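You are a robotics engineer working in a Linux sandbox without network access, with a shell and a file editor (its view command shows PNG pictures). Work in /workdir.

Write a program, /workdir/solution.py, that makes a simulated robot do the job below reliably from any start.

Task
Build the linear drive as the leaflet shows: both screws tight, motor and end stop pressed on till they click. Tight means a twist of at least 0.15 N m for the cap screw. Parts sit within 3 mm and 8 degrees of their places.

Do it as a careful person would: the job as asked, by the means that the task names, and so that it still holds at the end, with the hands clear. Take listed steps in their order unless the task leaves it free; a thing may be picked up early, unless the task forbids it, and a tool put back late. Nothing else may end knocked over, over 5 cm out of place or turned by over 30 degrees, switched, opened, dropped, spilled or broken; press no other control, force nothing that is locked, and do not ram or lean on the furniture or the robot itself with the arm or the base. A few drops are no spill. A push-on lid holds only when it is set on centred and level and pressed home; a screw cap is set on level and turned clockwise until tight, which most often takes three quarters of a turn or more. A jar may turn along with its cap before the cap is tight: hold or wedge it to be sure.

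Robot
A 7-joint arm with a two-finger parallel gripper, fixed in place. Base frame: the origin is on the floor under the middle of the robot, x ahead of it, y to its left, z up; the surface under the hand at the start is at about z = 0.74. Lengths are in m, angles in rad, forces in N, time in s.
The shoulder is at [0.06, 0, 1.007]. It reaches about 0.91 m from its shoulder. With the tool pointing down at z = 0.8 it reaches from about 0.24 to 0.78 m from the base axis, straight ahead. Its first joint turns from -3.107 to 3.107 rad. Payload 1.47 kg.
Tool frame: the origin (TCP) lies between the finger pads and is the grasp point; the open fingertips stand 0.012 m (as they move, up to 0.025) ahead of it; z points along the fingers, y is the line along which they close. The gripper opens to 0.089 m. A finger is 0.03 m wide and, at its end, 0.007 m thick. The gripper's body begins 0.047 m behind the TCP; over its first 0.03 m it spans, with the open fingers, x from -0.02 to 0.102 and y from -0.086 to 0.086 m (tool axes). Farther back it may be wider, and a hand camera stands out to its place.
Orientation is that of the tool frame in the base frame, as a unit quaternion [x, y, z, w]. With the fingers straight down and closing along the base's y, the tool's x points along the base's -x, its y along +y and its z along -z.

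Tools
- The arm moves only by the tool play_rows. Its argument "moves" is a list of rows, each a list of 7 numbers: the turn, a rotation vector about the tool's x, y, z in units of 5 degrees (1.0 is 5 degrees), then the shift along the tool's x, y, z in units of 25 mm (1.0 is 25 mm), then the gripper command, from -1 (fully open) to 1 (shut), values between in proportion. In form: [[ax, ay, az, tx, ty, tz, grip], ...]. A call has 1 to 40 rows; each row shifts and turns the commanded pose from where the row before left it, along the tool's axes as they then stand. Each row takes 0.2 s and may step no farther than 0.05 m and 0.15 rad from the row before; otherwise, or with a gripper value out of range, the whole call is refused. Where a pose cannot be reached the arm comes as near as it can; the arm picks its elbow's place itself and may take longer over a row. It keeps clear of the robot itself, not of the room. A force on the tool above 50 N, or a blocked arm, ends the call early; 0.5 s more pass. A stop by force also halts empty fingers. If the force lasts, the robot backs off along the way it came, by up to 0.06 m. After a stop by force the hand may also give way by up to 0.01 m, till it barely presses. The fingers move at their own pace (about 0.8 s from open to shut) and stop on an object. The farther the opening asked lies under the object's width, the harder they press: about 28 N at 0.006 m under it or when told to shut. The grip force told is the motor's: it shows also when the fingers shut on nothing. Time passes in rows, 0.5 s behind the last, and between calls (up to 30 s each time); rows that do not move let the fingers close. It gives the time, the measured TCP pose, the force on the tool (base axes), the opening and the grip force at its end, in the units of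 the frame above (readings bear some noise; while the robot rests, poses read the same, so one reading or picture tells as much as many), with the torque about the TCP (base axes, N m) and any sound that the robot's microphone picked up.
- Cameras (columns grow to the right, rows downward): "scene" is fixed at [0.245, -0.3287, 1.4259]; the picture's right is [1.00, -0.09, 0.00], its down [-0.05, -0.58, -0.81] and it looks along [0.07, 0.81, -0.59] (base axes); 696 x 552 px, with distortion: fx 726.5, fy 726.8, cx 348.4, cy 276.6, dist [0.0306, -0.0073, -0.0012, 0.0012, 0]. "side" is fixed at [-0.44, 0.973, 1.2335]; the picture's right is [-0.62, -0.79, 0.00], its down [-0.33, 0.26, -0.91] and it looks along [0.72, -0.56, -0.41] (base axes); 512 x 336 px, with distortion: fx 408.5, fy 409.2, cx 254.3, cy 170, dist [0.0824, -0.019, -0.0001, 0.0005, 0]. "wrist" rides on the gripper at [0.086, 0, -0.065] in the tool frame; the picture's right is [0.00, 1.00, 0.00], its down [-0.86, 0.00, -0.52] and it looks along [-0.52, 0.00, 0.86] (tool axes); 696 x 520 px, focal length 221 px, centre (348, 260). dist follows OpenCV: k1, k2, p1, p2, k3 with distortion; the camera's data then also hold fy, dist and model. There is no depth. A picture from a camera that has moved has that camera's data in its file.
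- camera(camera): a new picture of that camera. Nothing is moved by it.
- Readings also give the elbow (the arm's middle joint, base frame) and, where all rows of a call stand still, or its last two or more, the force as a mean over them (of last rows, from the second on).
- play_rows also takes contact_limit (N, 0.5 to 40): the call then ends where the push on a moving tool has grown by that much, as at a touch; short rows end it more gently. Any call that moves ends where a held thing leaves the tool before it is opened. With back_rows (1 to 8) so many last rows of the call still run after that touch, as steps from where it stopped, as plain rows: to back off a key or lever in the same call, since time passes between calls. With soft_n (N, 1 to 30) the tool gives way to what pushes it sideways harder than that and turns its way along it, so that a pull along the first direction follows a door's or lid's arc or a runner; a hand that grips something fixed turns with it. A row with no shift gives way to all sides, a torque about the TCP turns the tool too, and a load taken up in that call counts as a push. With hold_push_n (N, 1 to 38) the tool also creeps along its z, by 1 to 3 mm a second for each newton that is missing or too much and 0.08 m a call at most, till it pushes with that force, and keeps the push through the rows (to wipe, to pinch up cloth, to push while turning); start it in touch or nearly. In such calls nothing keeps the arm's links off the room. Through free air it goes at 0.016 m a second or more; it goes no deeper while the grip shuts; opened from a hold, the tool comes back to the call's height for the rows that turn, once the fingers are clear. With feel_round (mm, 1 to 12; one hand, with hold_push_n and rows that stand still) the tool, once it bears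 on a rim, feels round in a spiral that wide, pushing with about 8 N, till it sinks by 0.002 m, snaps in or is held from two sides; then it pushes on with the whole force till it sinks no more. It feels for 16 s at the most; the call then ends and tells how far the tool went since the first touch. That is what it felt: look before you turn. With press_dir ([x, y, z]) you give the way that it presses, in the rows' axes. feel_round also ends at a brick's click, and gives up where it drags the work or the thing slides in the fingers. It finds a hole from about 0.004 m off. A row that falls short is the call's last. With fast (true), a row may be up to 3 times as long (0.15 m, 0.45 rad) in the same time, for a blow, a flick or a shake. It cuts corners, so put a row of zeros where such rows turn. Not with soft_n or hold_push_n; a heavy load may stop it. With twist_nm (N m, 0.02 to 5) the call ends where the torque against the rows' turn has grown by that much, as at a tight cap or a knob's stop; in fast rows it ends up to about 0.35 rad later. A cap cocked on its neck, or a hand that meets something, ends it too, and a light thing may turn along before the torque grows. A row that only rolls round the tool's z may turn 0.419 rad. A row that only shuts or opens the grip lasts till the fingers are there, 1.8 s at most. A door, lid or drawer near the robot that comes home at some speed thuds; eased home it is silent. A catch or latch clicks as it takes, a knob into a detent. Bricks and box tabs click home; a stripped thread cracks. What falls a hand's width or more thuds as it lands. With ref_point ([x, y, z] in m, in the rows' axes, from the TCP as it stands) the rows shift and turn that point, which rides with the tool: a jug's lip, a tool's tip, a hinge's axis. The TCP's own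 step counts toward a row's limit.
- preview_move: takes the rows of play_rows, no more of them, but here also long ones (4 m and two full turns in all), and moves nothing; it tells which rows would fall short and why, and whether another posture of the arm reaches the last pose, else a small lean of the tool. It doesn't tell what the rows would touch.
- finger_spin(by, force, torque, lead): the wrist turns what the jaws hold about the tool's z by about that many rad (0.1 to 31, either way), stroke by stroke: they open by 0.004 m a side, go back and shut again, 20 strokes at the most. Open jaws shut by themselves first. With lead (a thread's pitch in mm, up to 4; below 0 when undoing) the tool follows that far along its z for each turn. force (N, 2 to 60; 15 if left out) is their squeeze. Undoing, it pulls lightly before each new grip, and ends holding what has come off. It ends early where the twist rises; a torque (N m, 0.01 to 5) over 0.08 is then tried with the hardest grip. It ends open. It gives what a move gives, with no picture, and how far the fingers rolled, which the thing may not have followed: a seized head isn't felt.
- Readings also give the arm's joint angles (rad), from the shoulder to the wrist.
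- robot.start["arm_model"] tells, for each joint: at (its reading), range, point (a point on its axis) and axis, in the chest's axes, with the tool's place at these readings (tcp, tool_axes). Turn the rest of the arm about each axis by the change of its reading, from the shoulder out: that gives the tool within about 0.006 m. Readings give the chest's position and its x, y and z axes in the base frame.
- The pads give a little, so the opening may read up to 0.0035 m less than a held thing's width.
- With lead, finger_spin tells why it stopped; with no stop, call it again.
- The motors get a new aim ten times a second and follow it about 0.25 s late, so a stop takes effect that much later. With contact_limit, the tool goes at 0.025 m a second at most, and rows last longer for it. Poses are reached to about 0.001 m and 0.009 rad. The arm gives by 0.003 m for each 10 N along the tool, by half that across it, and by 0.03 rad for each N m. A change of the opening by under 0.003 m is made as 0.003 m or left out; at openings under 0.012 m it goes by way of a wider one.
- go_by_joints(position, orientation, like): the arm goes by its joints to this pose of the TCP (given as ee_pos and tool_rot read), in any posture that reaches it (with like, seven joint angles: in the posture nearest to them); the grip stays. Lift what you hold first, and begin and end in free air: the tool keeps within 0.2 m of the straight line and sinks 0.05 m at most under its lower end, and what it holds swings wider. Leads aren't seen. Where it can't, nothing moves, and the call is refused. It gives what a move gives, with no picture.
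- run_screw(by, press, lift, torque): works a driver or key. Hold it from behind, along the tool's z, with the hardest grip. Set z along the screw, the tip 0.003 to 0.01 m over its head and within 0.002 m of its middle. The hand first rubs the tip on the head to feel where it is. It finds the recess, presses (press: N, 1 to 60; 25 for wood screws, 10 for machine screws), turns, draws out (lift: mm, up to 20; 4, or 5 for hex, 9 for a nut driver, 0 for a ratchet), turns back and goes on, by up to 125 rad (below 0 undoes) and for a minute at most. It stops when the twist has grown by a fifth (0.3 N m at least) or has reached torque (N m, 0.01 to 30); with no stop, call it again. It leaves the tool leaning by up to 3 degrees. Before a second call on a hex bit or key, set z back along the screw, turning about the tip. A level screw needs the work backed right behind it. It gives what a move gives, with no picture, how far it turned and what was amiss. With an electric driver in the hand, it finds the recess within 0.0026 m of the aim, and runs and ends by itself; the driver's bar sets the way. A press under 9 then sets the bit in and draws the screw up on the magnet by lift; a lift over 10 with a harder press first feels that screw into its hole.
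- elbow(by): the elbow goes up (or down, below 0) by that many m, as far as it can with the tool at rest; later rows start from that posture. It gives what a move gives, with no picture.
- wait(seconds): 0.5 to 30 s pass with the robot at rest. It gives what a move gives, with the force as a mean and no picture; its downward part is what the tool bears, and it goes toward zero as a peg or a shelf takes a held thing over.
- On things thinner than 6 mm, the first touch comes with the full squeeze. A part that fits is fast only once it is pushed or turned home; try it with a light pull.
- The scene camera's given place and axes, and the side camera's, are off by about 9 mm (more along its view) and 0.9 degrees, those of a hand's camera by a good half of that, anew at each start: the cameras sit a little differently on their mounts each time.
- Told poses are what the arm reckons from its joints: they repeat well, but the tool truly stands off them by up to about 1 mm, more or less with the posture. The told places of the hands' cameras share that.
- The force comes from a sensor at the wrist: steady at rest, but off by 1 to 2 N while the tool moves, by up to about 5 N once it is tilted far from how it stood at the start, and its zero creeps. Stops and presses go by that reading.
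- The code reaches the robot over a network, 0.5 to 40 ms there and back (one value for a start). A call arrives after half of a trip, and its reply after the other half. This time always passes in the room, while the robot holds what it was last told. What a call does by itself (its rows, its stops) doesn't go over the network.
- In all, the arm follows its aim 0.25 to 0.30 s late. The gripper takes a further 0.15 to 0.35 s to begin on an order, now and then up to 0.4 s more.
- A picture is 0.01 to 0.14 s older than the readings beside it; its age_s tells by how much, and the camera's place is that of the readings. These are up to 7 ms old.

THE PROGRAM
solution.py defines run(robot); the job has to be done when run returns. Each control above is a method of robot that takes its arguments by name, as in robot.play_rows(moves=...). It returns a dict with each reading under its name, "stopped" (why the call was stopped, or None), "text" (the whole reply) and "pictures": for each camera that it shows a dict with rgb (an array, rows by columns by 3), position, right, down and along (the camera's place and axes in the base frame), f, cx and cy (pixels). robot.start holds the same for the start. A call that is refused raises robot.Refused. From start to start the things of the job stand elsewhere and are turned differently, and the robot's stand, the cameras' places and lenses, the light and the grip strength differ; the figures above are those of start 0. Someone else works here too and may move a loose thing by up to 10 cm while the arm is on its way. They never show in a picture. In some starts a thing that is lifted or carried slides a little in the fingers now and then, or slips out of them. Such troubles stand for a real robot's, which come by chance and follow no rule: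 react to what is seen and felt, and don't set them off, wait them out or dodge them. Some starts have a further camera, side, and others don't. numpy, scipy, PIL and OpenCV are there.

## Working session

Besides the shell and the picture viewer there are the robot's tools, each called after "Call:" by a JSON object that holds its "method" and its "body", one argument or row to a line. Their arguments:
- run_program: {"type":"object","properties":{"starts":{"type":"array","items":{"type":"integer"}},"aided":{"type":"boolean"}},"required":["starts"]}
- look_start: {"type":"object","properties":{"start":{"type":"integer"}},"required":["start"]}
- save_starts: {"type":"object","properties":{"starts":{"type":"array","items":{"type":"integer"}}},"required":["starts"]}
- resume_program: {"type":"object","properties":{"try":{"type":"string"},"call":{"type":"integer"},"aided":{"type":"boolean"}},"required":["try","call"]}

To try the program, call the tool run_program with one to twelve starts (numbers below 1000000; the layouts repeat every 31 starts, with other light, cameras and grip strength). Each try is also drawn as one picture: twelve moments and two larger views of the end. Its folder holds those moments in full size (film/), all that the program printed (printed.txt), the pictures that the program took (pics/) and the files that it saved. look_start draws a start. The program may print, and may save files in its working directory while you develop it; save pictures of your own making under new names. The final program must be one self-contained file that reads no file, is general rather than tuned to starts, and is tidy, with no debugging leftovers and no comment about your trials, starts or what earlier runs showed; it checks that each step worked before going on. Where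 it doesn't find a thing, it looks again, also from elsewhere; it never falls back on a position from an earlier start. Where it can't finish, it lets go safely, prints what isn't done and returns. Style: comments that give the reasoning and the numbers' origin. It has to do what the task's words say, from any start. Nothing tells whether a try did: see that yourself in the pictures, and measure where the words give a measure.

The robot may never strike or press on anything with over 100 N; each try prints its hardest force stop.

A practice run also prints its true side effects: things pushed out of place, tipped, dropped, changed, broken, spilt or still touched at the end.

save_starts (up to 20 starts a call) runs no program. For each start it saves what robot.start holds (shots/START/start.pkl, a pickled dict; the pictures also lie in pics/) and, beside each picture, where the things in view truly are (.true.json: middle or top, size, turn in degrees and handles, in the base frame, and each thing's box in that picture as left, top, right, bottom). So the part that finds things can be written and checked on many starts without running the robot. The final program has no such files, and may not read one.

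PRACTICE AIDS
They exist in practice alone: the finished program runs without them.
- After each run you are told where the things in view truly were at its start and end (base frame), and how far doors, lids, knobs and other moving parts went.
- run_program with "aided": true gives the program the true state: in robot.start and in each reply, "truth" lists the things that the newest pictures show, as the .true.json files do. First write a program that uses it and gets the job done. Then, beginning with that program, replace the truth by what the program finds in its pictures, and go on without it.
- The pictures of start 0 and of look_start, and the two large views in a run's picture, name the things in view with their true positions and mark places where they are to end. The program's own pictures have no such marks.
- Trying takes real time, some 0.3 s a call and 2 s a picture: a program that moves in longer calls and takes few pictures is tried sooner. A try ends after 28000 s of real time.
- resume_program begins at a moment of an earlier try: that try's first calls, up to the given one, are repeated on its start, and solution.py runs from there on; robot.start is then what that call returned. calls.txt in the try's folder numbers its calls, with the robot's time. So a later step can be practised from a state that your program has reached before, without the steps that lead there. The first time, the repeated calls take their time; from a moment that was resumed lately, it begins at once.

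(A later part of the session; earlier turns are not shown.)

Call:
{"method": "run_program", "body": {
  "starts": [105,107,113,115,117,122,123,124,125,126,127,128],
  "aided": true
}}

```text
start 105: the program ran to its end; ended at 2091 s after 1286 calls; force stops 0; side effects: none; picture: runs/036_start105/film.png
truly, at the start (base frame, m): small black ball bearing middle [0.02, 0.475, 0.745], turned -14.0 degrees; white gear wheel middle [0.01, 0.639, 0.751], turned 175.0 degrees; brass pinion middle [0.236, 0.67, 0.752], turned 16.0 degrees; short threaded spindle middle [0.46, 0.445, 0.835], turned -45.0 degrees; blue housing cover middle [0.17, 0.758, 0.748], turned 44.0 degrees; large orange ball bearing middle [0.134, 0.623, 0.746], turned -72.0 degrees; red buffer ring middle [0.208, 0.283, 0.745], turned 77.0 degrees; bronze half nut middle [0.29, 0.269, 0.753], turned -40.0 degrees; bronze half nut middle [0.261, 0.354, 0.753], turned 174.0 degrees; green nut carriage middle [0.207, 0.395, 0.757], turned 75.0 degrees; cap screw middle [0.564, 0.528, 0.75], turned 47.0 degrees; cap screw middle [0.589, 0.577, 0.75], turned -18.0 degrees; yellow end stop middle [0.367, 0.193, 0.749], turned -66.0 degrees; black motor middle [0.49, 0.175, 0.778], turned -108.0 degrees; tee handled hex key middle [0.46, 0.311, 0.798], turned -45.0 degrees
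truly, at the end (base frame, m): small black ball bearing middle [0.29, 0.531, 0.756], turned -21.0 degrees; white gear wheel middle [0.29, 0.531, 0.773], turned 163.0 degrees; brass pinion middle [0.327, 0.493, 0.774], turned 41.0 degrees; short threaded spindle middle [0.29, 0.532, 0.842], turned -17.0 degrees; blue housing cover middle [0.304, 0.517, 0.795], turned -45.0 degrees; large orange ball bearing middle [0.29, 0.531, 0.802], turned -102.0 degrees; red buffer ring middle [0.29, 0.531, 0.813], turned 31.0 degrees; bronze half nut middle [0.296, 0.537, 0.831], turned 44.0 degrees; bronze half nut middle [0.285, 0.526, 0.831], turned -136.0 degrees; green nut carriage middle [0.29, 0.531, 0.835], turned 131.0 degrees; cap screw middle [0.371, 0.502, 0.789], turned 114.0 degrees; cap screw middle [0.238, 0.531, 0.789], turned -23.0 degrees; yellow end stop middle [0.291, 0.533, 0.929], turned -84.0 degrees; black motor middle [0.327, 0.493, 0.815], turned -36.0 degrees; gear housing middle [0.304, 0.517, 0.77], turned -45.0 degrees; tee handled hex key middle [0.458, 0.312, 0.798], turned 135.0 degrees
Trying again: a part has slipped out of the fingers.
Trying again: a part has slipped out of the fingers.
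Trying again: a part has slipped out of the fingers.
Trying again: the fingers met something on their way to the cover.
Trying again: the key has slid in the fingers or misses the screw, which is not tight.
Trying again: a part has slipped out of the fingers.
Trying again: the key has slid in the fingers or misses the screw, which is not tight.
The linear drive is built.

start 107: the program ran to its end; ended at 1540 s after 1003 calls; force stops 0; side effects: none; picture: runs/036_start107/film.png
truly, at the start (base frame, m): small black ball bearing middle [0.17, 0.508, 0.745], turned -135.0 degrees; white gear wheel middle [0.072, 0.678, 0.751], turned -76.0 degrees; brass pinion middle [0.479, 0.614, 0.752], turned 167.0 degrees; short threaded spindle middle [0.46, 0.516, 0.835], turned -45.0 degrees; blue housing cover middle [0.153, 0.809, 0.748], turned -66.0 degrees; large orange ball bearing middle [0.0, 0.577, 0.746], turned -48.0 degrees; red buffer ring middle [0.311, 0.396, 0.745], turned 90.0 degrees; bronze half nut middle [0.138, 0.565, 0.753], turned -162.0 degrees; bronze half nut middle [0.411, 0.675, 0.753], turned -11.0 degrees; green nut carriage middle [0.14, 0.424, 0.757], turned -127.0 degrees; cap screw middle [0.424, 0.264, 0.75], turned -134.0 degrees; cap screw middle [0.195, 0.471, 0.75], turned -143.0 degrees; yellow end stop middle [0.301, 0.306, 0.749], turned 173.0 degrees; black motor middle [0.279, 0.488, 0.778], turned -179.0 degrees; tee handled hex key middle [0.46, 0.382, 0.798], turned -45.0 degrees; gear housing middle [0.304, 0.587, 0.77], turned -45.0 degrees
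truly, at the end (base frame, m): small black ball bearing middle [0.29, 0.601, 0.756], turned -166.0 degrees; white gear wheel middle [0.29, 0.601, 0.773], turned -73.0 degrees; brass pinion middle [0.328, 0.564, 0.774], turned -105.0 degrees; short threaded spindle middle [0.29, 0.602, 0.842], turned -14.0 degrees; blue housing cover middle [0.304, 0.587, 0.795], turned -45.0 degrees; large orange ball bearing middle [0.29, 0.601, 0.802], turned -51.0 degrees; red buffer ring middle [0.29, 0.601, 0.813], turned 89.0 degrees; bronze half nut middle [0.296, 0.607, 0.831], turned 44.0 degrees; bronze half nut middle [0.285, 0.596, 0.831], turned -133.0 degrees; green nut carriage middle [0.29, 0.602, 0.835], turned 129.0 degrees; cap screw middle [0.238, 0.602, 0.789], turned -109.0 degrees; cap screw middle [0.371, 0.573, 0.789], turned 179.0 degrees; yellow end stop middle [0.291, 0.603, 0.929], turned 140.0 degrees; black motor middle [0.328, 0.564, 0.815], turned -164.0 degrees; gear housing middle [0.304, 0.587, 0.77], turned -45.0 degrees; tee handled hex key middle [0.458, 0.384, 0.798], turned -45.0 degrees
Trying again: the cover is not where it was.
The linear drive is built.

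start 113: the program ran to its end; ended at 1581 s after 1017 calls; force stops 0; side effects: none; picture: runs/036_start113/film.png
truly, at the start (base frame, m): small black ball bearing middle [0.468, 0.593, 0.745], turned 131.0 degrees; white gear wheel middle [0.142, 0.606, 0.751], turned 4.0 degrees; brass pinion middle [0.227, 0.68, 0.752], turned -178.0 degrees; short threaded spindle middle [0.53, 0.445, 0.835], turned -45.0 degrees; blue housing cover middle [0.202, 0.807, 0.748], turned 41.0 degrees; large orange ball bearing middle [0.251, 0.442, 0.746], turned 36.0 degrees; red buffer ring middle [0.203, 0.51, 0.745], turned -128.0 degrees; bronze half nut middle [0.577, 0.162, 0.753], turned -85.0 degrees; bronze half nut middle [0.641, 0.377, 0.753], turned 113.0 degrees; green nut carriage middle [0.16, 0.419, 0.757], turned 80.0 degrees; cap screw middle [0.269, 0.351, 0.75], turned -36.0 degrees; cap screw middle [0.44, 0.379, 0.75], turned -170.0 degrees; yellow end stop middle [0.337, 0.276, 0.749], turned 161.0 degrees; black motor middle [0.666, 0.323, 0.778], turned -171.0 degrees; tee handled hex key middle [0.53, 0.311, 0.798], turned -45.0 degrees; gear housing middle [0.375, 0.516, 0.77], turned -45.0 degrees
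truly, at the end (base frame, m): small black ball bearing middle [0.361, 0.531, 0.756], turned 160.0 degrees; white gear wheel middle [0.361, 0.531, 0.773], turned -30.0 degrees; brass pinion middle [0.398, 0.493, 0.774], turned 165.0 degrees; short threaded spindle middle [0.361, 0.531, 0.841], turned -34.0 degrees; blue housing cover middle [0.375, 0.517, 0.795], turned -45.0 degrees; large orange ball bearing middle [0.361, 0.531, 0.802], turned 22.0 degrees; red buffer ring middle [0.361, 0.531, 0.813], turned -137.0 degrees; bronze half nut middle [0.355, 0.526, 0.831], turned -142.0 degrees; bronze half nut middle [0.367, 0.536, 0.831], turned 38.0 degrees; green nut carriage middle [0.362, 0.531, 0.835], turned 129.0 degrees; cap screw middle [0.308, 0.531, 0.789], turned -26.0 degrees; cap screw middle [0.442, 0.502, 0.789], turned -161.0 degrees; yellow end stop middle [0.361, 0.531, 0.928], turned -125.0 degrees; black motor middle [0.398, 0.493, 0.815], turned -127.0 degrees; gear housing middle [0.375, 0.517, 0.77], turned -45.0 degrees; tee handled hex key middle [0.529, 0.312, 0.798], turned -45.0 degrees
Trying again: the key has slid in the fingers or misses the screw, which is not tight.
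Trying again: the key has slid in the fingers or misses the screw, which is not tight.
Trying again: the ring is not where it was.
The linear drive is built.

start 115: the program ran to its end; ended at 1500 s after 977 calls; force stops 0; side effects: none; picture: runs/036_start115/film.png
truly, at the start (base frame, m): small black ball bearing middle [0.495, 0.134, 0.745], turned -89.0 degrees; white gear wheel middle [0.418, 0.525, 0.751], turned 111.0 degrees; brass pinion middle [0.647, 0.189, 0.752], turned 0.0 degrees; short threaded spindle middle [0.59, 0.14, 0.835], turned -90.0 degrees; blue housing cover middle [0.597, 0.624, 0.748], turned 173.0 degrees; large orange ball bearing middle [0.36, 0.376, 0.746], turned -73.0 degrees; red buffer ring middle [0.398, 0.161, 0.745], turned 127.0 degrees; bronze half nut middle [0.649, 0.38, 0.753], turned -94.0 degrees; bronze half nut middle [0.305, 0.456, 0.753], turned -112.0 degrees; green nut carriage middle [0.473, -0.098, 0.757], turned -173.0 degrees; cap screw middle [0.562, -0.02, 0.75], turned -19.0 degrees; cap screw middle [0.421, -0.002, 0.757], turned 88.0 degrees; yellow end stop middle [0.742, 0.133, 0.749], turned -6.0 degrees; black motor middle [0.731, 0.195, 0.778], turned 146.0 degrees; tee handled hex key middle [0.495, 0.045, 0.798], turned -90.0 degrees; gear housing middle [0.53, 0.3, 0.77], turned -90.0 degrees
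truly, at the end (base frame, m): small black ball bearing middle [0.53, 0.32, 0.756], turned -28.0 degrees; white gear wheel middle [0.53, 0.321, 0.774], turned 104.0 degrees; brass pinion middle [0.53, 0.267, 0.774], turned 0.0 degrees; short threaded spindle middle [0.53, 0.321, 0.841], turned -74.0 degrees; blue housing cover middle [0.53, 0.301, 0.795], turned -90.0 degrees; large orange ball bearing middle [0.53, 0.321, 0.802], turned -42.0 degrees; red buffer ring middle [0.53, 0.321, 0.813], turned 171.0 degrees; bronze half nut middle [0.522, 0.321, 0.831], turned -178.0 degrees; bronze half nut middle [0.538, 0.321, 0.831], turned 0.0 degrees; green nut carriage middle [0.53, 0.321, 0.835], turned -87.0 degrees; cap screw middle [0.567, 0.243, 0.789], turned 4.0 degrees; cap screw middle [0.493, 0.358, 0.789], turned -154.0 degrees; yellow end stop middle [0.529, 0.321, 0.928], turned 53.0 degrees; black motor middle [0.53, 0.268, 0.815], turned 176.0 degrees; gear housing middle [0.53, 0.301, 0.77], turned -90.0 degrees; tee handled hex key middle [0.495, 0.045, 0.798], turned -90.0 degrees
Trying again: the carriage has been moved.
Trying again: a part has slipped out of the fingers.
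Trying again: a part has slipped out of the fingers.
The linear drive is built.

start 117: the program ran to its end; ended at 1845 s after 1211 calls; force stops 0; side effects: none; picture: runs/036_start117/film.png
truly, at the start (base frame, m): small black ball bearing middle [0.569, 0.478, 0.745], turned 71.0 degrees; white gear wheel middle [0.217, 0.564, 0.751], turned 41.0 degrees; brass pinion middle [0.104, 0.467, 0.752], turned 178.0 degrees; short threaded spindle middle [0.601, 0.375, 0.835], turned -45.0 degrees; blue housing cover middle [0.349, 0.645, 0.748], turned 109.0 degrees; large orange ball bearing middle [0.247, 0.719, 0.746], turned 151.0 degrees; red buffer ring middle [0.337, 0.275, 0.745], turned -166.0 degrees; bronze half nut middle [0.421, 0.349, 0.753], turned 6.0 degrees; bronze half nut middle [0.718, 0.396, 0.753], turned 4.0 degrees; green nut carriage middle [0.463, 0.223, 0.757], turned -37.0 degrees; cap screw middle [0.536, 0.158, 0.75], turned 102.0 degrees; cap screw middle [0.298, 0.336, 0.75], turned -84.0 degrees; yellow end stop middle [0.448, 0.13, 0.749], turned 86.0 degrees; black motor middle [0.504, 0.077, 0.778], turned -127.0 degrees; gear housing middle [0.445, 0.445, 0.77], turned -45.0 degrees; tee handled hex key middle [0.601, 0.24, 0.798], turned -45.0 degrees
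truly, at the end (base frame, m): small black ball bearing middle [0.431, 0.46, 0.756], turned 100.0 degrees; white gear wheel middle [0.431, 0.461, 0.773], turned 8.0 degrees; brass pinion middle [0.469, 0.423, 0.774], turned 166.0 degrees; short threaded spindle middle [0.432, 0.461, 0.842], turned -53.0 degrees; blue housing cover middle [0.445, 0.446, 0.795], turned -45.0 degrees; large orange ball bearing middle [0.432, 0.461, 0.802], turned 94.0 degrees; red buffer ring middle [0.432, 0.461, 0.813], turned 164.0 degrees; bronze half nut middle [0.437, 0.466, 0.831], turned 45.0 degrees; bronze half nut middle [0.427, 0.455, 0.831], turned -136.0 degrees; green nut carriage middle [0.432, 0.461, 0.835], turned -44.0 degrees; cap screw middle [0.513, 0.431, 0.789], turned 140.0 degrees; cap screw middle [0.379, 0.46, 0.789], turned -51.0 degrees; yellow end stop middle [0.434, 0.461, 0.929], turned 160.0 degrees; black motor middle [0.469, 0.423, 0.815], turned -67.0 degrees; gear housing middle [0.445, 0.446, 0.77], turned -45.0 degrees; leaflet middle [0.621, 0.649, 0.873], turned -46.0 degrees
Trying again: a part has slipped out of the fingers.
Trying again: the key has slid in the fingers or misses the screw, which is not tight.
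Trying again: the key has slid in the fingers or misses the screw, which is not tight.
Trying again: a part has slipped out of the fingers.
Trying again: a part has slipped out of the fingers.
Trying again: a part has slipped out of the fingers.
The linear drive is built.

start 122: the program ran to its end; ended at 1558 s after 1022 calls; force stops 0; side effects: none; picture: runs/036_start122/film.png
truly, at the start (base frame, m): small black ball bearing middle [0.685, 0.238, 0.745], turned -39.0 degrees; white gear wheel middle [0.448, 0.354, 0.751], turned -41.0 degrees; brass pinion middle [0.352, 0.083, 0.752], turned -31.0 degrees; short threaded spindle middle [0.59, -0.01, 0.835], turned -90.0 degrees; blue housing cover middle [0.642, 0.484, 0.748], turned 82.0 degrees; large orange ball bearing middle [0.412, 0.482, 0.746], turned -143.0 degrees; red buffer ring middle [0.593, 0.313, 0.745], turned 35.0 degrees; bronze half nut middle [0.542, 0.007, 0.753], turned 43.0 degrees; bronze half nut middle [0.755, 0.036, 0.753], turned 12.0 degrees; green nut carriage middle [0.659, 0.048, 0.757], turned 65.0 degrees; cap screw middle [0.742, -0.138, 0.75], turned 135.0 degrees; cap screw middle [0.379, -0.165, 0.75], turned -123.0 degrees; yellow end stop middle [0.714, 0.118, 0.749], turned 109.0 degrees; black motor middle [0.455, 0.042, 0.778], turned -81.0 degrees; gear housing middle [0.53, 0.15, 0.77], turned -90.0 degrees
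truly, at the end (base frame, m): small black ball bearing middle [0.53, 0.17, 0.756], turned 6.0 degrees; white gear wheel middle [0.53, 0.17, 0.774], turned -48.0 degrees; brass pinion middle [0.531, 0.117, 0.774], turned -27.0 degrees; short threaded spindle middle [0.531, 0.17, 0.841], turned -45.0 degrees; blue housing cover middle [0.53, 0.15, 0.795], turned -90.0 degrees; large orange ball bearing middle [0.53, 0.17, 0.802], turned -157.0 degrees; red buffer ring middle [0.53, 0.17, 0.813], turned 5.0 degrees; bronze half nut middle [0.523, 0.169, 0.831], turned -179.0 degrees; bronze half nut middle [0.539, 0.17, 0.831], turned 3.0 degrees; green nut carriage middle [0.531, 0.17, 0.835], turned 96.0 degrees; cap screw middle [0.493, 0.207, 0.789], turned 119.0 degrees; cap screw middle [0.567, 0.092, 0.789], turned -97.0 degrees; yellow end stop middle [0.532, 0.169, 0.929], turned 82.0 degrees; black motor middle [0.53, 0.117, 0.815], turned -65.0 degrees; gear housing middle [0.53, 0.15, 0.77], turned -90.0 degrees; tee handled hex key middle [0.495, -0.104, 0.798], turned -90.0 degrees
Trying again: the key has slid in the fingers or misses the screw, which is not tight.
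Trying again: a part has slipped out of the fingers.
Trying again: a part has slipped out of the fingers.
The linear drive is built.

start 123: the program ran to its end; ended at 2145 s after 1391 calls; force stops 0; side effects: none; picture: runs/036_start123/film.png
truly, at the start (base frame, m): small black ball bearing middle [0.239, 0.315, 0.745], turned -42.0 degrees; white gear wheel middle [0.026, 0.664, 0.751], turned 48.0 degrees; brass pinion middle [0.134, 0.465, 0.752], turned -36.0 degrees; short threaded spindle middle [0.495, 0.41, 0.835], turned -45.0 degrees; blue housing cover middle [0.227, 0.675, 0.748], turned 126.0 degrees; large orange ball bearing middle [0.074, 0.531, 0.746], turned 115.0 degrees; red buffer ring middle [0.091, 0.408, 0.745], turned 63.0 degrees; bronze half nut middle [0.255, 0.384, 0.753], turned -84.0 degrees; bronze half nut middle [0.448, 0.52, 0.753], turned -80.0 degrees; green nut carriage middle [0.418, 0.174, 0.757], turned 73.0 degrees; cap screw middle [0.323, 0.352, 0.75], turned 116.0 degrees; cap screw middle [0.389, 0.397, 0.755], turned -63.0 degrees; yellow end stop middle [0.415, 0.333, 0.749], turned 135.0 degrees; black motor middle [0.668, 0.496, 0.778], turned -51.0 degrees; gear housing middle [0.339, 0.481, 0.77], turned -45.0 degrees
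truly, at the end (base frame, m): small black ball bearing middle [0.325, 0.495, 0.756], turned 4.0 degrees; white gear wheel middle [0.325, 0.495, 0.773], turned -10.0 degrees; brass pinion middle [0.363, 0.458, 0.774], turned -76.0 degrees; short threaded spindle middle [0.325, 0.495, 0.841], turned -11.0 degrees; blue housing cover middle [0.34, 0.481, 0.795], turned -45.0 degrees; large orange ball bearing middle [0.325, 0.495, 0.802], turned 114.0 degrees; red buffer ring middle [0.325, 0.495, 0.813], turned 63.0 degrees; bronze half nut middle [0.32, 0.49, 0.831], turned -133.0 degrees; bronze half nut middle [0.33, 0.501, 0.831], turned 46.0 degrees; green nut carriage middle [0.325, 0.495, 0.835], turned 134.0 degrees; cap screw middle [0.407, 0.466, 0.789], turned 124.0 degrees; cap screw middle [0.273, 0.495, 0.789], turned -96.0 degrees; yellow end stop middle [0.325, 0.494, 0.928], turned 135.0 degrees; black motor middle [0.363, 0.458, 0.815], turned 0.0 degrees; gear housing middle [0.34, 0.481, 0.77], turned -45.0 degrees; tee handled hex key middle [0.493, 0.276, 0.798], turned -44.0 degrees
Trying again: the key has slid in the fingers or misses the screw, which is not tight.
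Trying again: a part has slipped out of the fingers.
Trying again: the key has slid in the fingers or misses the screw, which is not tight.
Trying again: the key has slid in the fingers or misses the screw, which is not tight.
Trying again: the key has slid in the fingers or misses the screw, which is not tight.
Trying again: the key has slid in the fingers or misses the screw, which is not tight.
Trying again: the key has slid in the fingers or misses the screw, which is not tight.
Trying again: a part has slipped out of the fingers.
The linear drive is built.

start 124: the program ran to its end; ended at 1195 s after 782 calls; force stops 0; side effects: none; picture: runs/036_start124/film.png
truly, at the start (base frame, m): small black ball bearing middle [0.001, 0.637, 0.745], turned -68.0 degrees; white gear wheel middle [0.156, 0.513, 0.751], turned -1.0 degrees; brass pinion middle [0.182, 0.39, 0.752], turned -76.0 degrees; short threaded spindle middle [0.495, 0.41, 0.835], turned -45.0 degrees; blue housing cover middle [0.13, 0.697, 0.748], turned -103.0 degrees; large orange ball bearing middle [0.077, 0.569, 0.746], turned -134.0 degrees; red buffer ring middle [0.274, 0.251, 0.745], turned 35.0 degrees; bronze half nut middle [0.097, 0.397, 0.753], turned 125.0 degrees; bronze half nut middle [0.269, 0.409, 0.753], turned -129.0 degrees; green nut carriage middle [0.576, 0.434, 0.757], turned -151.0 degrees; cap screw middle [0.384, 0.613, 0.75], turned 138.0 degrees; cap screw middle [0.509, 0.488, 0.75], turned -147.0 degrees; yellow end stop middle [0.641, 0.4, 0.749], turned -142.0 degrees; black motor middle [0.448, 0.499, 0.778], turned 179.0 degrees; gear housing middle [0.339, 0.481, 0.77], turned -45.0 degrees; tee handled hex key middle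 [0.495, 0.276, 0.798], turned -45.0 degrees
truly, at the end (base frame, m): small black ball bearing middle [0.325, 0.495, 0.756], turned -127.0 degrees; white gear wheel middle [0.325, 0.495, 0.774], turned -27.0 degrees; brass pinion middle [0.363, 0.458, 0.774], turned -65.0 degrees; short threaded spindle middle [0.325, 0.495, 0.841], turned -24.0 degrees; blue housing cover middle [0.339, 0.481, 0.795], turned -45.0 degrees; large orange ball bearing middle [0.325, 0.495, 0.802], turned -162.0 degrees; red buffer ring middle [0.325, 0.495, 0.813], turned 96.0 degrees; bronze half nut middle [0.33, 0.501, 0.831], turned 44.0 degrees; bronze half nut middle [0.319, 0.49, 0.831], turned -134.0 degrees; green nut carriage middle [0.324, 0.495, 0.835], turned -41.0 degrees; cap screw middle [0.273, 0.495, 0.789], turned 104.0 degrees; cap screw middle [0.406, 0.467, 0.789], turned -163.0 degrees; yellow end stop middle [0.324, 0.496, 0.928], turned -82.0 degrees; black motor middle [0.362, 0.458, 0.815], turned -166.0 degrees; gear housing middle [0.339, 0.481, 0.77], turned -45.0 degrees; tee handled hex key middle [0.497, 0.274, 0.798], turned -45.0 degrees
The linear drive is built.

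start 125: the program ran to its end; ended at 1279 s after 839 calls; force stops 0; side effects: none; picture: runs/036_start125/film.png
truly, at the start (base frame, m): small black ball bearing middle [0.301, 0.362, 0.745], turned 133.0 degrees; white gear wheel middle [0.202, 0.411, 0.751], turned -31.0 degrees; brass pinion middle [0.301, 0.572, 0.752], turned 8.0 degrees; short threaded spindle middle [0.566, 0.41, 0.835], turned -45.0 degrees; blue housing cover middle [0.191, 0.639, 0.748], turned -21.0 degrees; large orange ball bearing middle [0.067, 0.517, 0.746], turned 3.0 degrees; red buffer ring middle [0.547, 0.527, 0.745], turned -109.0 degrees; bronze half nut middle [0.233, 0.501, 0.753], turned -139.0 degrees; bronze half nut middle [0.691, 0.351, 0.753], turned -177.0 degrees; green nut carriage middle [0.406, 0.28, 0.757], turned -77.0 degrees; cap screw middle [0.385, 0.339, 0.75], turned -90.0 degrees; cap screw middle [0.284, 0.288, 0.75], turned -61.0 degrees; yellow end stop middle [0.643, 0.203, 0.749], turned 143.0 degrees; black motor middle [0.601, 0.478, 0.778], turned -135.0 degrees; tee handled hex key middle [0.566, 0.276, 0.798], turned -45.0 degrees
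truly, at the end (base frame, m): small black ball bearing middle [0.396, 0.495, 0.756], turned 134.0 degrees; white gear wheel middle [0.396, 0.495, 0.773], turned -27.0 degrees; brass pinion middle [0.434, 0.458, 0.774], turned -21.0 degrees; short threaded spindle middle [0.396, 0.495, 0.841], turned -31.0 degrees; blue housing cover middle [0.41, 0.481, 0.795], turned -45.0 degrees; large orange ball bearing middle [0.396, 0.495, 0.802], turned 4.0 degrees; red buffer ring middle [0.396, 0.495, 0.813], turned -125.0 degrees; bronze half nut middle [0.402, 0.501, 0.831], turned 45.0 degrees; bronze half nut middle [0.391, 0.49, 0.831], turned -134.0 degrees; green nut carriage middle [0.396, 0.495, 0.835], turned -51.0 degrees; cap screw middle [0.477, 0.466, 0.789], turned -143.0 degrees; cap screw middle [0.344, 0.495, 0.789], turned -49.0 degrees; yellow end stop middle [0.396, 0.495, 0.928], turned 143.0 degrees; black motor middle [0.434, 0.458, 0.815], turned -105.0 degrees; gear housing middle [0.41, 0.481, 0.77], turned -45.0 degrees; tee handled hex key middle [0.565, 0.275, 0.798], turned -45.0 degrees
Trying again: the fingers did not close on the black bearing.
The linear drive is built.

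start 126: the program ran to its end; ended at 1725 s after 1086 calls; force stops 0; side effects: none; picture: runs/036_start126/film.png
truly, at the start (base frame, m): small black ball bearing middle [0.094, 0.425, 0.745], turned -161.0 degrees; white gear wheel middle [0.029, 0.672, 0.751], turned -147.0 degrees; brass pinion middle [0.313, 0.637, 0.752], turned -100.0 degrees; short threaded spindle middle [0.495, 0.41, 0.835], turned -45.0 degrees; blue housing cover middle [0.188, 0.684, 0.748], turned 143.0 degrees; large orange ball bearing middle [-0.018, 0.539, 0.746], turned -46.0 degrees; red buffer ring middle [0.175, 0.514, 0.745], turned -156.0 degrees; bronze half nut middle [0.189, 0.418, 0.753], turned -90.0 degrees; bronze half nut middle [0.378, 0.155, 0.753], turned -30.0 degrees; green nut carriage middle [0.434, 0.342, 0.757], turned 33.0 degrees; cap screw middle [0.322, 0.369, 0.75], turned 32.0 degrees; cap screw middle [0.259, 0.25, 0.75], turned 23.0 degrees; yellow end stop middle [0.532, 0.206, 0.749], turned -77.0 degrees; black motor middle [0.373, 0.3, 0.778], turned -163.0 degrees; gear housing middle [0.339, 0.481, 0.77], turned -45.0 degrees
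truly, at the end (base frame, m): small black ball bearing middle [0.325, 0.495, 0.756], turned 155.0 degrees; white gear wheel middle [0.325, 0.495, 0.773], turned -156.0 degrees; brass pinion middle [0.362, 0.458, 0.774], turned -71.0 degrees; short threaded spindle middle [0.324, 0.496, 0.841], turned -39.0 degrees; blue housing cover middle [0.339, 0.481, 0.795], turned -45.0 degrees; large orange ball bearing middle [0.325, 0.496, 0.802], turned -64.0 degrees; red buffer ring middle [0.325, 0.496, 0.813], turned -156.0 degrees; bronze half nut middle [0.33, 0.501, 0.831], turned 43.0 degrees; bronze half nut middle [0.319, 0.49, 0.831], turned -135.0 degrees; green nut carriage middle [0.324, 0.496, 0.835], turned 138.0 degrees; cap screw middle [0.406, 0.466, 0.789], turned -9.0 degrees; cap screw middle [0.273, 0.495, 0.789], turned 71.0 degrees; yellow end stop middle [0.324, 0.496, 0.928], turned -52.0 degrees; black motor middle [0.362, 0.458, 0.815], turned -179.0 degrees; gear housing middle [0.339, 0.481, 0.77], turned -45.0 degrees; tee handled hex key middle [0.494, 0.276, 0.798], turned -45.0 degrees
Trying again: the key has slid in the fingers or misses the screw, which is not tight.
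Trying again: the key has slid in the fingers or misses the screw, which is not tight.
Trying again: the key has slid in the fingers or misses the screw, which is not tight.
Trying again: the key has slid in the fingers or misses the screw, which is not tight.
Trying again: the key has slid in the fingers or misses the screw, which is not tight.
The linear drive is built.

start 127: the program ran to its end; ended at 1282 s after 865 calls; force stops 0; side effects: none; picture: runs/036_start127/film.png
truly, at the start (base frame, m): small black ball bearing middle [0.425, 0.203, 0.745], turned -124.0 degrees; white gear wheel middle [0.121, 0.593, 0.751], turned 140.0 degrees; brass pinion middle [0.239, 0.476, 0.752], turned 145.0 degrees; short threaded spindle middle [0.566, 0.339, 0.835], turned -45.0 degrees; blue housing cover middle [0.331, 0.612, 0.748], turned 142.0 degrees; large orange ball bearing middle [0.171, 0.434, 0.746], turned 8.0 degrees; red buffer ring middle [0.126, 0.377, 0.745], turned 35.0 degrees; bronze half nut middle [0.318, 0.287, 0.753], turned -129.0 degrees; bronze half nut middle [0.289, 0.387, 0.753], turned 108.0 degrees; green nut carriage middle [0.242, 0.335, 0.757], turned -127.0 degrees; cap screw middle [0.329, 0.164, 0.75], turned 169.0 degrees; cap screw middle [0.452, 0.051, 0.75], turned -74.0 degrees; yellow end stop middle [0.416, 0.291, 0.749], turned 150.0 degrees; black motor middle [0.449, 0.131, 0.778], turned -40.0 degrees; gear housing middle [0.41, 0.41, 0.77], turned -45.0 degrees; tee handled hex key middle [0.566, 0.205, 0.798], turned -45.0 degrees
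truly, at the end (base frame, m): small black ball bearing middle [0.396, 0.425, 0.756], turned -94.0 degrees; white gear wheel middle [0.396, 0.425, 0.773], turned 129.0 degrees; brass pinion middle [0.433, 0.388, 0.774], turned 135.0 degrees; short threaded spindle middle [0.396, 0.425, 0.841], turned -50.0 degrees; blue housing cover middle [0.41, 0.411, 0.795], turned -45.0 degrees; large orange ball bearing middle [0.396, 0.425, 0.802], turned 37.0 degrees; red buffer ring middle [0.396, 0.425, 0.813], turned 34.0 degrees; bronze half nut middle [0.391, 0.42, 0.831], turned -139.0 degrees; bronze half nut middle [0.402, 0.431, 0.831], turned 40.0 degrees; green nut carriage middle [0.397, 0.426, 0.835], turned 132.0 degrees; cap screw middle [0.344, 0.425, 0.789], turned -114.0 degrees; cap screw middle [0.477, 0.396, 0.789], turned -21.0 degrees; yellow end stop middle [0.397, 0.426, 0.928], turned 150.0 degrees; black motor middle [0.433, 0.388, 0.815], turned -39.0 degrees; gear housing middle [0.41, 0.411, 0.77], turned -45.0 degrees; tee handled hex key middle [0.565, 0.204, 0.798], turned -44.0 degrees
The linear drive is built.

start 128: the program ran to its end; ended at 1335 s after 856 calls; force stops 0; side effects: none; picture: runs/036_start128/film.png
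truly, at the start (base frame, m): small black ball bearing middle [0.094, 0.563, 0.745], turned 106.0 degrees; white gear wheel middle [0.138, 0.682, 0.751], turned 80.0 degrees; brass pinion middle [0.277, 0.297, 0.752], turned 120.0 degrees; short threaded spindle middle [0.566, 0.41, 0.835], turned -45.0 degrees; blue housing cover middle [0.293, 0.689, 0.748], turned -45.0 degrees; large orange ball bearing middle [0.115, 0.465, 0.746], turned 75.0 degrees; red buffer ring middle [0.4, 0.224, 0.745], turned 16.0 degrees; bronze half nut middle [0.419, 0.611, 0.753], turned 5.0 degrees; bronze half nut middle [0.345, 0.309, 0.753], turned 146.0 degrees; green nut carriage middle [0.691, 0.309, 0.757], turned 16.0 degrees; cap screw middle [0.478, 0.313, 0.75], turned -165.0 degrees; cap screw middle [0.338, 0.378, 0.75], turned -139.0 degrees; yellow end stop middle [0.636, 0.48, 0.749], turned 41.0 degrees; black motor middle [0.7, 0.214, 0.778], turned -125.0 degrees; tee handled hex key middle [0.566, 0.276, 0.798], turned -45.0 degrees; gear housing middle [0.41, 0.481, 0.77], turned -45.0 degrees
truly, at the end (base frame, m): small black ball bearing middle [0.396, 0.495, 0.756], turned 61.0 degrees; white gear wheel middle [0.396, 0.495, 0.773], turned 78.0 degrees; brass pinion middle [0.434, 0.458, 0.774], turned 158.0 degrees; short threaded spindle middle [0.397, 0.495, 0.841], turned -44.0 degrees; blue housing cover middle [0.41, 0.481, 0.795], turned -45.0 degrees; large orange ball bearing middle [0.396, 0.495, 0.802], turned 75.0 degrees; red buffer ring middle [0.397, 0.496, 0.813], turned 77.0 degrees; bronze half nut middle [0.391, 0.49, 0.831], turned -133.0 degrees; bronze half nut middle [0.402, 0.501, 0.831], turned 47.0 degrees; green nut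 carriage middle [0.397, 0.496, 0.835], turned 129.0 degrees; cap screw middle [0.344, 0.495, 0.789], turned -139.0 degrees; cap screw middle [0.478, 0.466, 0.789], turned -132.0 degrees; yellow end stop middle [0.397, 0.496, 0.928], turned 26.0 degrees; black motor middle [0.434, 0.458, 0.815], turned -65.0 degrees; gear housing middle [0.41, 0.481, 0.77], turned -45.0 degrees; tee handled hex key middle [0.565, 0.277, 0.798], turned -45.0 degrees
The linear drive is built.
```

```bash
cd /workdir && python lg.py 036 | grep -v "closely\|rough" | cut -c1-150 | awk '/==/{n=0} n++<42' | head -230
```

```text
== 036_start105
106 168s INSTALL black bearing
   !! 121 194s pick Trouble('a part has slipped out of the fingers')
   122 196s LOOK AGAIN black bearing [0.0199 0.4745 0.7659] lastfit 0.65 178 (-0.1 0.5 19.9|0 tilt 0/0)
   135 210s found black bearing [0.019  0.4726 0.7455] (0.0 -0.4 0.5|0 tilt 0/0)
205 309s INSTALL pinion
    252 363s inserted h -0.2 lean 0 guide (0.7 -0.3 -0.1|-0 tilt 0/0) calls 47
305 432s INSTALL cover
  SHIFT cover
    348 503s hold err (-0.1 -2.0 1.7|1 tilt 5/6) SLID [1.3099 0.     3.9213] 4.7
   !! 350 508s insert Trouble('a part has slipped out of the fingers')
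   351 510s LOOK AGAIN cover [0.3039 0.5166 0.8456] lastfit 0.89 234 (-1.1 0.6 -96.4|1 tilt 0/6)
   370 536s found cover [0.3022 0.5158 0.7984] (0.2 -0.2 -0.6|-1 tilt 4/4)
  SHIFT cover
   !! 417 638s travel Trouble('a part has slipped out of the fingers')
   418 639s LOOK AGAIN cover [0.5252 0.3778 0.8203] lastfit 0.73 298 (-119.8 144.8 72.3|17 tilt 0/0)
   441 674s found cover [0.5463 0.3876 0.7665] (0.3 -0.4 -0.5|-1 tilt 15/15)
  SHIFT cover
   469 736s LOOK AGAIN cover [0.6451 0.2318 0.7481] lastfit 0.58 330 (1.1 -1.2 0.1|0 tilt 0/0)
   482 756s found cover [0.6447 0.2318 0.7477] (0.7 -1.2 -0.3|0 tilt 0/0)
   !! 491 797s pick Trouble('the fingers met something on their way to the cover')
   491 797s LOOK AGAIN cover [0.6447 0.2318 0.7477] lastfit 0.24 368 (-12.3 25.8 -0.3|0 tilt 0/0)
   506 819s found cover [0.6578 0.2046 0.7477] (0.8 -1.4 -0.3|-0 tilt 0/0)
    546 899s hold err (1.3 -0.6 0.2|0 tilt 2/2) SLID [-0.4431  0.     -0.6951] -1.9
    552 905s inserted h 0.2 lean 2 guide (0.4 -0.4 -0.1|0 tilt 0/0) calls 46
614 986s INSTALL key
    693 1123s hold err (0.8 -0.8 1.3|-0 tilt 0/0) SLID [-0.0108 -0.      5.5   ] 0.0
   !! 694 1126s tighten Trouble('the key has slid in the fingers or misses the screw, which is not tight')
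  PUT ASIDE key
   709 1149s LOOK AGAIN key [0.4605 0.3104 0.7988] lastfit 0.86 318 (0.5 0.4 0.8|0 tilt 0/0)
   727 1171s found key [0.4602 0.3098 0.798 ] (0.2 -0.2 -0.0|-0 tilt 0/0)
   !! 741 1202s travel Trouble('a part has slipped out of the fingers')
   742 1204s LOOK AGAIN key [0.4607 0.3086 0.8643] lastfit 0.96 52 (0.7 -1.4 66.3|1 tilt 0/0)
   760 1224s found key [0.5035 0.2841 0.7562] (0.5 -0.9 -0.8|-1 tilt 99/98)
  SHIFT key
   789 1282s LOOK AGAIN key [0.6295 0.2191 0.7564] lastfit 0.69 88 (-0.5 2.1 7.4|0 tilt 99/90)
   802 1299s found key [0.63   0.2168 0.7492] (-0.0 -0.2 0.2|-0 tilt 90/90)
  SHIFT key
   834 1360s LOOK AGAIN key [0.4603 0.3102 0.7982] lastfit 0.89 106 (0.3 -0.8 0.2|0 tilt 0/0)
   847 1377s found key [0.4603 0.3101 0.798 ] (0.3 -0.9 -0.0|-0 tilt 1/0)
    866 1418s hold err (1.1 -0.0 0.6|0 tilt 0/0) SLID [ 0.0232 -0.      6.5   ] -0.0
   !! 866 1418s tighten Trouble('the key has slid in the fingers or misses the screw, which is not tight')
== 036_start107
241 316s INSTALL cover
  SHIFT cover
   !! 246 331s pick Trouble('the cover is not where it was')
   246 331s LOOK AGAIN cover [0.1535 0.8078 0.7477] lastfit 0.00 0 (0.5 -1.2 -0.3|-0 tilt 0/0)
   256 342s found cover [0.1531 0.8083 0.7477] (0.1 -0.7 -0.3|-0 tilt 0/0)
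  SHIFT cover
    278 406s hold err (-0.6 -0.5 -0.2|-0 tilt 0/0) SLID [0.1799 0.     0.3462] -0.3
     485 716s tight (-0.3 0.3 0.5|0 tilt 0/0)
     564 859s tight (-0.1 -0.8 0.5|0 tilt 0/0)
588 899s INSTALL orange bearing
    patted (0.4 -0.9 0.0|0 tilt 0/0)
653 1012s INSTALL half nut
  SHIFT half nut
713 1114s INSTALL half nut
  SHIFT half nut
    seam -5.0 [42.0, -138.0] housing -45
    seam 2.0 [47.0, -133.0] housing -45
878 1364s INSTALL end stop
   914 1412s LOOK AGAIN end stop [0.2889 0.6009 0.928 ] lastfit 0.47 180 (1.9 1.9 -7.0|0 tilt 0/39)
   929 1431s found end stop [0.2874 0.5994 0.9329] (0.4 0.4 -2.1|0 tilt 36/39)
    inspect False 0.65 seat (2.6 2.4 -7.0|0 tilt 0/39)
  SHIFT end stop
   957 1475s LOOK AGAIN end stop [0.2195 0.4745 0.7479] lastfit 0.45 52 (0.5 0.5 -1.1|0 tilt 0/0)
   969 1487s found end stop [0.219  0.4743 0.749 ] (0.0 0.3 0.0|0 tilt 0/0)
END 1003 1540.3 cpu 293 MB 297
== 036_start113
122 201s INSTALL gear
    138 219s hold err (-1.2 -0.2 0.5|0 tilt 2/2) SLID [-0.6473  0.      3.7445] -1.6
249 360s INSTALL cover
  SHIFT cover
    322 463s inserted h 0.8 lean 0 guide (0.1 1.0 -0.1|-0 tilt 0/0) calls 43
388 548s INSTALL key
    437 625s hold err (0.0 1.1 -0.4|0 tilt 0/0) SLID [-0.0123  0.      3.    ] 0.0
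   !! 438 629s tighten Trouble('the key has slid in the fingers or misses the screw, which is not tight')
  PUT ASIDE key
   453 657s LOOK AGAIN key [0.5301 0.3116 0.7972] lastfit 0.79 285 (-1.9 1.6 -0.8|0 tilt 0/2)
   468 675s found key [0.5311 0.3107 0.798 ] (-0.9 0.7 -0.0|1 tilt 1/2)
     527 791s tight (-0.2 0.4 0.5|0 tilt 0/0)
    587 897s hold err (0.1 0.1 0.7|0 tilt 0/1) SLID [0.0144 0.     3.5   ] 0.0
   !! 588 901s tighten Trouble('the key has slid in the fingers or misses the screw, which is not tight')
  PUT ASIDE key
    594 910s hold err (-1.2 1.6 2.3|-0 tilt 0/1)
   604 926s LOOK AGAIN key [0.5301 0.3115 0.8003] lastfit 0.79 289 (1.1 1.5 2.3|-0 tilt 0/2)
   621 946s found key [0.5291 0.3112 0.798 ] (0.1 1.2 -0.0|-0 tilt 1/2)
     662 1021s tight (0.6 0.6 0.5|0 tilt 0/0)
690 1062s INSTALL orange bearing
    patted (0.6 0.8 0.0|0 tilt 0/0)
728 1135s INSTALL ring
   !! 732 1140s pick Trouble('the ring is not where it was')
   732 1140s LOOK AGAIN ring [0.2025 0.5099 0.745 ] lastfit 0.45 139 (-0.5 -0.1 0.0|0 tilt 0/0)
   745 1156s found ring [0.2027 0.51   0.745 ] (-0.3 -0.0 0.0|0 tilt 0/0)
776 1209s INSTALL half nut
  SHIFT half nut
840 1307s INSTALL half nut
    864 1346s hold err (1.1 -0.0 -0.2|11 tilt 0/2)
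    seam -6.5 [-141.0, 39.0] housing -45
    seam -4.0 [-135.0, 45.0] housing -45
    seam 24.0 [-131.0, 49.0] housing -45
985 1536s INSTALL end stop
END 1017 1580.7 cpu 226 MB 296
== 036_start115
223 308s INSTALL spindle
    STRAYED carriage (57.8 59.4 -0.3|-2 tilt 0/0)
   !! 230 318s pick Trouble('the carriage has been moved')
   230 318s LOOK AGAIN carriage [ 0.4728 -0.0976  0.7567] lastfit 0.68 98 (57.8 59.4 -0.3|-2 tilt 0/0)
   251 342s found carriage [ 0.4156 -0.1571  0.7567] (0.6 -0.1 -0.3|-2 tilt 0/0)
288 400s INSTALL cover
  SHIFT cover
    308 446s hold err (-0.2 0.1 -0.6|0 tilt 2/3) SLID [0.0443 0.     1.0836] 2.0
374 548s INSTALL screw
    398 579s hold err (-2.4 1.5 -0.7|0 tilt 0/5)
    453 629s hold err (-2.1 1.1 -1.1|0 tilt 0/5)
    456 633s inserted h -0.2 lean -15 guide (-0.2 0.2 -0.6|0 tilt 0/0) calls 82
460 638s INSTALL key
   !! 474 658s pick Trouble('a part has slipped out of the fingers')
   475 660s LOOK AGAIN key [0.4946 0.0453 0.842 ] lastfit 0.89 53 (-0.4 0.3 44.0|0 tilt 0/0)
   490 677s found key [0.4951 0.0452 0.798 ] (-0.9 0.2 -0.0|0 tilt 1/0)
     573 835s tight (0.1 -0.3 0.5|0 tilt 0/0)
    650 973s hold err (0.7 -0.0 0.5|-0 tilt 0/0) SLID [-0.0021  0.     -1.    ] -0.0
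     650 973s tight (-0.2 -0.8 0.5|0 tilt 0/0)
676 1007s INSTALL orange bearing
    patted (0.3 -0.3 0.0|0 tilt 0/0)
770 1164s INSTALL half nut
    794 1204s hold err (-0.6 0.6 -0.0|-8 tilt 0/0)
    seam 5.0 [-175.0, 5.0] housing -90
    seam 2.5 [-179.0, 1.0] housing -90
829 1268s INSTALL carriage
   !! 844 1295s travel Trouble('a part has slipped out of the fingers')
   845 1297s LOOK AGAIN carriage [ 0.4149 -0.1557  0.826 ] lastfit 0.58 124 (-0.1 1.3 69.0|3 tilt 0/0)
   858 1312s found carriage [ 0.404  -0.1262  0.7567] (-0.0 -0.2 -0.3|2 tilt 0/0)
885 1371s INSTALL motor
   930 1430s LOOK AGAIN motor [0.533  0.2772 0.815 ] lastfit 0.26 247 (3.0 9.2 -0.0|0 tilt 0/0)
   947 1450s found motor [0.5301 0.2675 0.8149] (0.1 -0.5 -0.1|0 tilt 0/0)
947 1450s INSTALL end stop
END 977 1500.2 cpu 248 MB 299
== 036_start117
152 214s INSTALL pinion
   !! 170 238s travel Trouble('a part has slipped out of the fingers')
   171 240s LOOK AGAIN pinion [0.3282 0.4225 0.819 ] lastfit 0.83 92 (224.2 -45.5 67.0|-11 tilt 0/0)
   192 263s found pinion [0.3262 0.4246 0.752 ] (0.2 0.6 0.0|0 tilt 0/0)
237 331s INSTALL spindle
    259 363s hold err (-1.3 2.1 -0.4|0 tilt 0/0)
277 387s INSTALL cover
  SHIFT cover
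348 502s INSTALL screw
    396 554s inserted h 1.4 lean 0 guide (-0.2 0.4 -0.6|0 tilt 0/0) calls 48
430 595s INSTALL key
    446 614s hold err (0.1 0.1 0.5|1 tilt 0/0) SLID [-0.0083  0.      6.    ] 0.0
   !! 446 614s tighten Trouble('the key has slid in the fingers or misses the screw, which is not tight')
  PUT ASIDE key
   463 638s LOOK AGAIN key [0.6013 0.2406 0.7981] lastfit 0.84 283 (0.3 0.6 0.1|-0 tilt 0/0)
   476 652s found key [0.6008 0.2403 0.798 ] (-0.2 0.3 -0.0|-1 tilt 0/0)
    510 717s hold err (0.3 0.2 -0.8|-0 tilt 0/1) SLID [0.0388 0.     6.2499] 0.0
   !! 511 720s tighten Trouble('the key has slid in the fingers or misses the screw, which is not tight')
  PUT ASIDE key
   526 747s LOOK AGAIN key [0.6009 0.2407 0.7973] lastfit 0.84 282 (-0.1 -0.3 -0.7|1 tilt 0/0)
   539 761s found key [0.6006 0.2407 0.798 ] (-0.4 -0.3 -0.0|0 tilt 0/0)
     619 918s tight (-0.5 0.8 0.5|0 tilt 0/0)
     698 1060s tight (-0.9 1.1 0.5|0 tilt 0/0)
728 1102s INSTALL orange bearing
    patted (0.4 -0.0 -5.0|0 tilt 0/3)
834 1274s INSTALL half nut
  SHIFT half nut
    852 1306s hold err (-0.6 0.1 -0.6|3 tilt 2/3) SLID [-0.6756 -0.      0.1142] -2.1
    seam 1.0 [44.0, -136.0] housing -45
946 1448s INSTALL motor
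   !! 959 1466s travel Trouble('a part has slipped out of the fingers')
   960 1468s LOOK AGAIN motor [0.4987 0.1803 0.8038] lastfit 0.87 109 (-5.3 103.3 25.8|0 tilt 0/0)
   980 1490s found motor [0.4555 0.1686 0.7587] (-0.5 0.6 -0.3|0 tilt 89/90)
  SHIFT motor
  980 1490s pick motor [0.4555 0.1686 0.7587] w 37 lean 28 cost 4.9
   !! 993 1518s travel Trouble('a part has slipped out of the fingers')
   994 1520s LOOK AGAIN motor [0.4874 0.2536 0.813 ] lastfit 0.78 81 (31.4 85.6 54.0|0 tilt 56/90)
   1015 1543s found motor [0.4977 0.2001 0.7586] (-0.3 0.1 -0.4|0 tilt 90/90)
  SHIFT motor
   1042 1589s LOOK AGAIN motor [0.651  0.3261 0.7879] lastfit 0.67 74 (-0.0 0.1 0.9|0 tilt 0/0)
   1055 1604s found motor [0.6509 0.3263 0.7855] (-0.1 0.3 -1.5|0 tilt 1/0)
== 036_start122
171 247s INSTALL pinion
  171 247s pick pinion [0.3524 0.0836 0.752 ] w 20 lean 0 cost 3.2
210 293s INSTALL spindle
    277 370s inserted h -0.1 lean -0 guide (0.0 0.3 -0.1|0 tilt 0/0) calls 67
289 384s INSTALL cover
  SHIFT cover
    344 476s hold err (-0.6 0.2 0.1|0 tilt 1/1) SLID [0.2468 0.     0.5935] 0.9
     511 744s tight (0.0 0.7 0.5|0 tilt 0/0)
427 596s INSTALL key
    562 832s hold err (0.1 0.2 -0.4|1 tilt 0/0) SLID [0.0209 0.     6.    ] 0.0
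   !! 563 836s tighten Trouble('the key has slid in the fingers or misses the screw, which is not tight')
  PUT ASIDE key
   582 867s LOOK AGAIN key [ 0.4953 -0.1039  0.7977] lastfit 0.87 298 (0.3 0.1 -0.3|0 tilt 1/0)
   595 881s found key [ 0.4948 -0.1034  0.798 ] (-0.2 0.6 -0.0|0 tilt 0/0)
     646 976s tight (-0.4 -0.0 0.5|0 tilt 0/0)
675 1017s INSTALL orange bearing
   !! 688 1037s travel Trouble('a part has slipped out of the fingers')
   689 1039s LOOK AGAIN orange bearing [0.531  0.3086 0.7708] lastfit 0.41 57 (119.0 -173.4 24.8|0 tilt 0/0)
   710 1064s found orange bearing [0.5205 0.3404 0.746 ] (-0.5 0.4 0.0|0 tilt 0/0)
    patted (-0.8 -0.3 0.0|0 tilt 0/0)
747 1146s INSTALL ring
   !! 761 1165s pick Trouble('a part has slipped out of the fingers')
   762 1166s LOOK AGAIN ring [0.5919 0.3125 0.7654] lastfit 0.66 108 (-1.1 -1.5 20.4|0 tilt 0/0)
   774 1180s found ring [0.592  0.3126 0.745 ] (-0.0 0.6 0.0|0 tilt 0/0)
833 1280s INSTALL half nut
  SHIFT half nut
    seam -4.5 [177.0, -3.0] housing -90
    seam 1.0 [-179.0, 1.0] housing -90
994 1521s INSTALL end stop
    1010 1540s hold err (-1.1 0.9 -0.6|0 tilt 0/1) SLID [-0.0127 -0.     -3.25  ] -0.0
END 1022 1558.3 cpu 254 MB 297
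== 036_start123
341 465s INSTALL cover
  SHIFT cover
428 618s INSTALL screw
    451 653s hold err (-0.2 -0.3 -0.2|0 tilt 0/1) SLID [-0.4485 -0.      1.6915] -0.0
461 665s INSTALL key
    511 749s hold err (-0.1 -0.2 -0.0|0 tilt 0/1) SLID [-0.0017 -0.      5.25  ] -0.0
   !! 512 752s tighten Trouble('the key has slid in the fingers or misses the screw, which is not tight')
  PUT ASIDE key
   529 782s LOOK AGAIN key [0.4951 0.2751 0.7975] lastfit 0.81 316 (-1.9 -0.9 -0.5|0 tilt 0/2)
   547 802s found key [0.4965 0.2756 0.798 ] (-0.5 -0.4 -0.0|0 tilt 2/2)
   !! 557 828s pick Trouble('a part has slipped out of the fingers')
   558 829s LOOK AGAIN key [0.4962 0.2757 0.8477] lastfit 0.81 52 (0.2 -0.3 49.7|0 tilt 2/2)
   576 849s found key [0.4972 0.2743 0.7979] (0.2 0.3 -0.1|0 tilt 3/3)
    593 888s hold err (-0.2 -0.2 0.3|-0 tilt 0/0) SLID [-0.0063 -0.      6.75  ] 0.0
   !! 593 888s tighten Trouble('the key has slid in the fingers or misses the screw, which is not tight')
  PUT ASIDE key
   615 919s LOOK AGAIN key [0.4948 0.275  0.798 ] lastfit 0.81 315 (-0.2 -1.0 0.0|-0 tilt 0/0)
```

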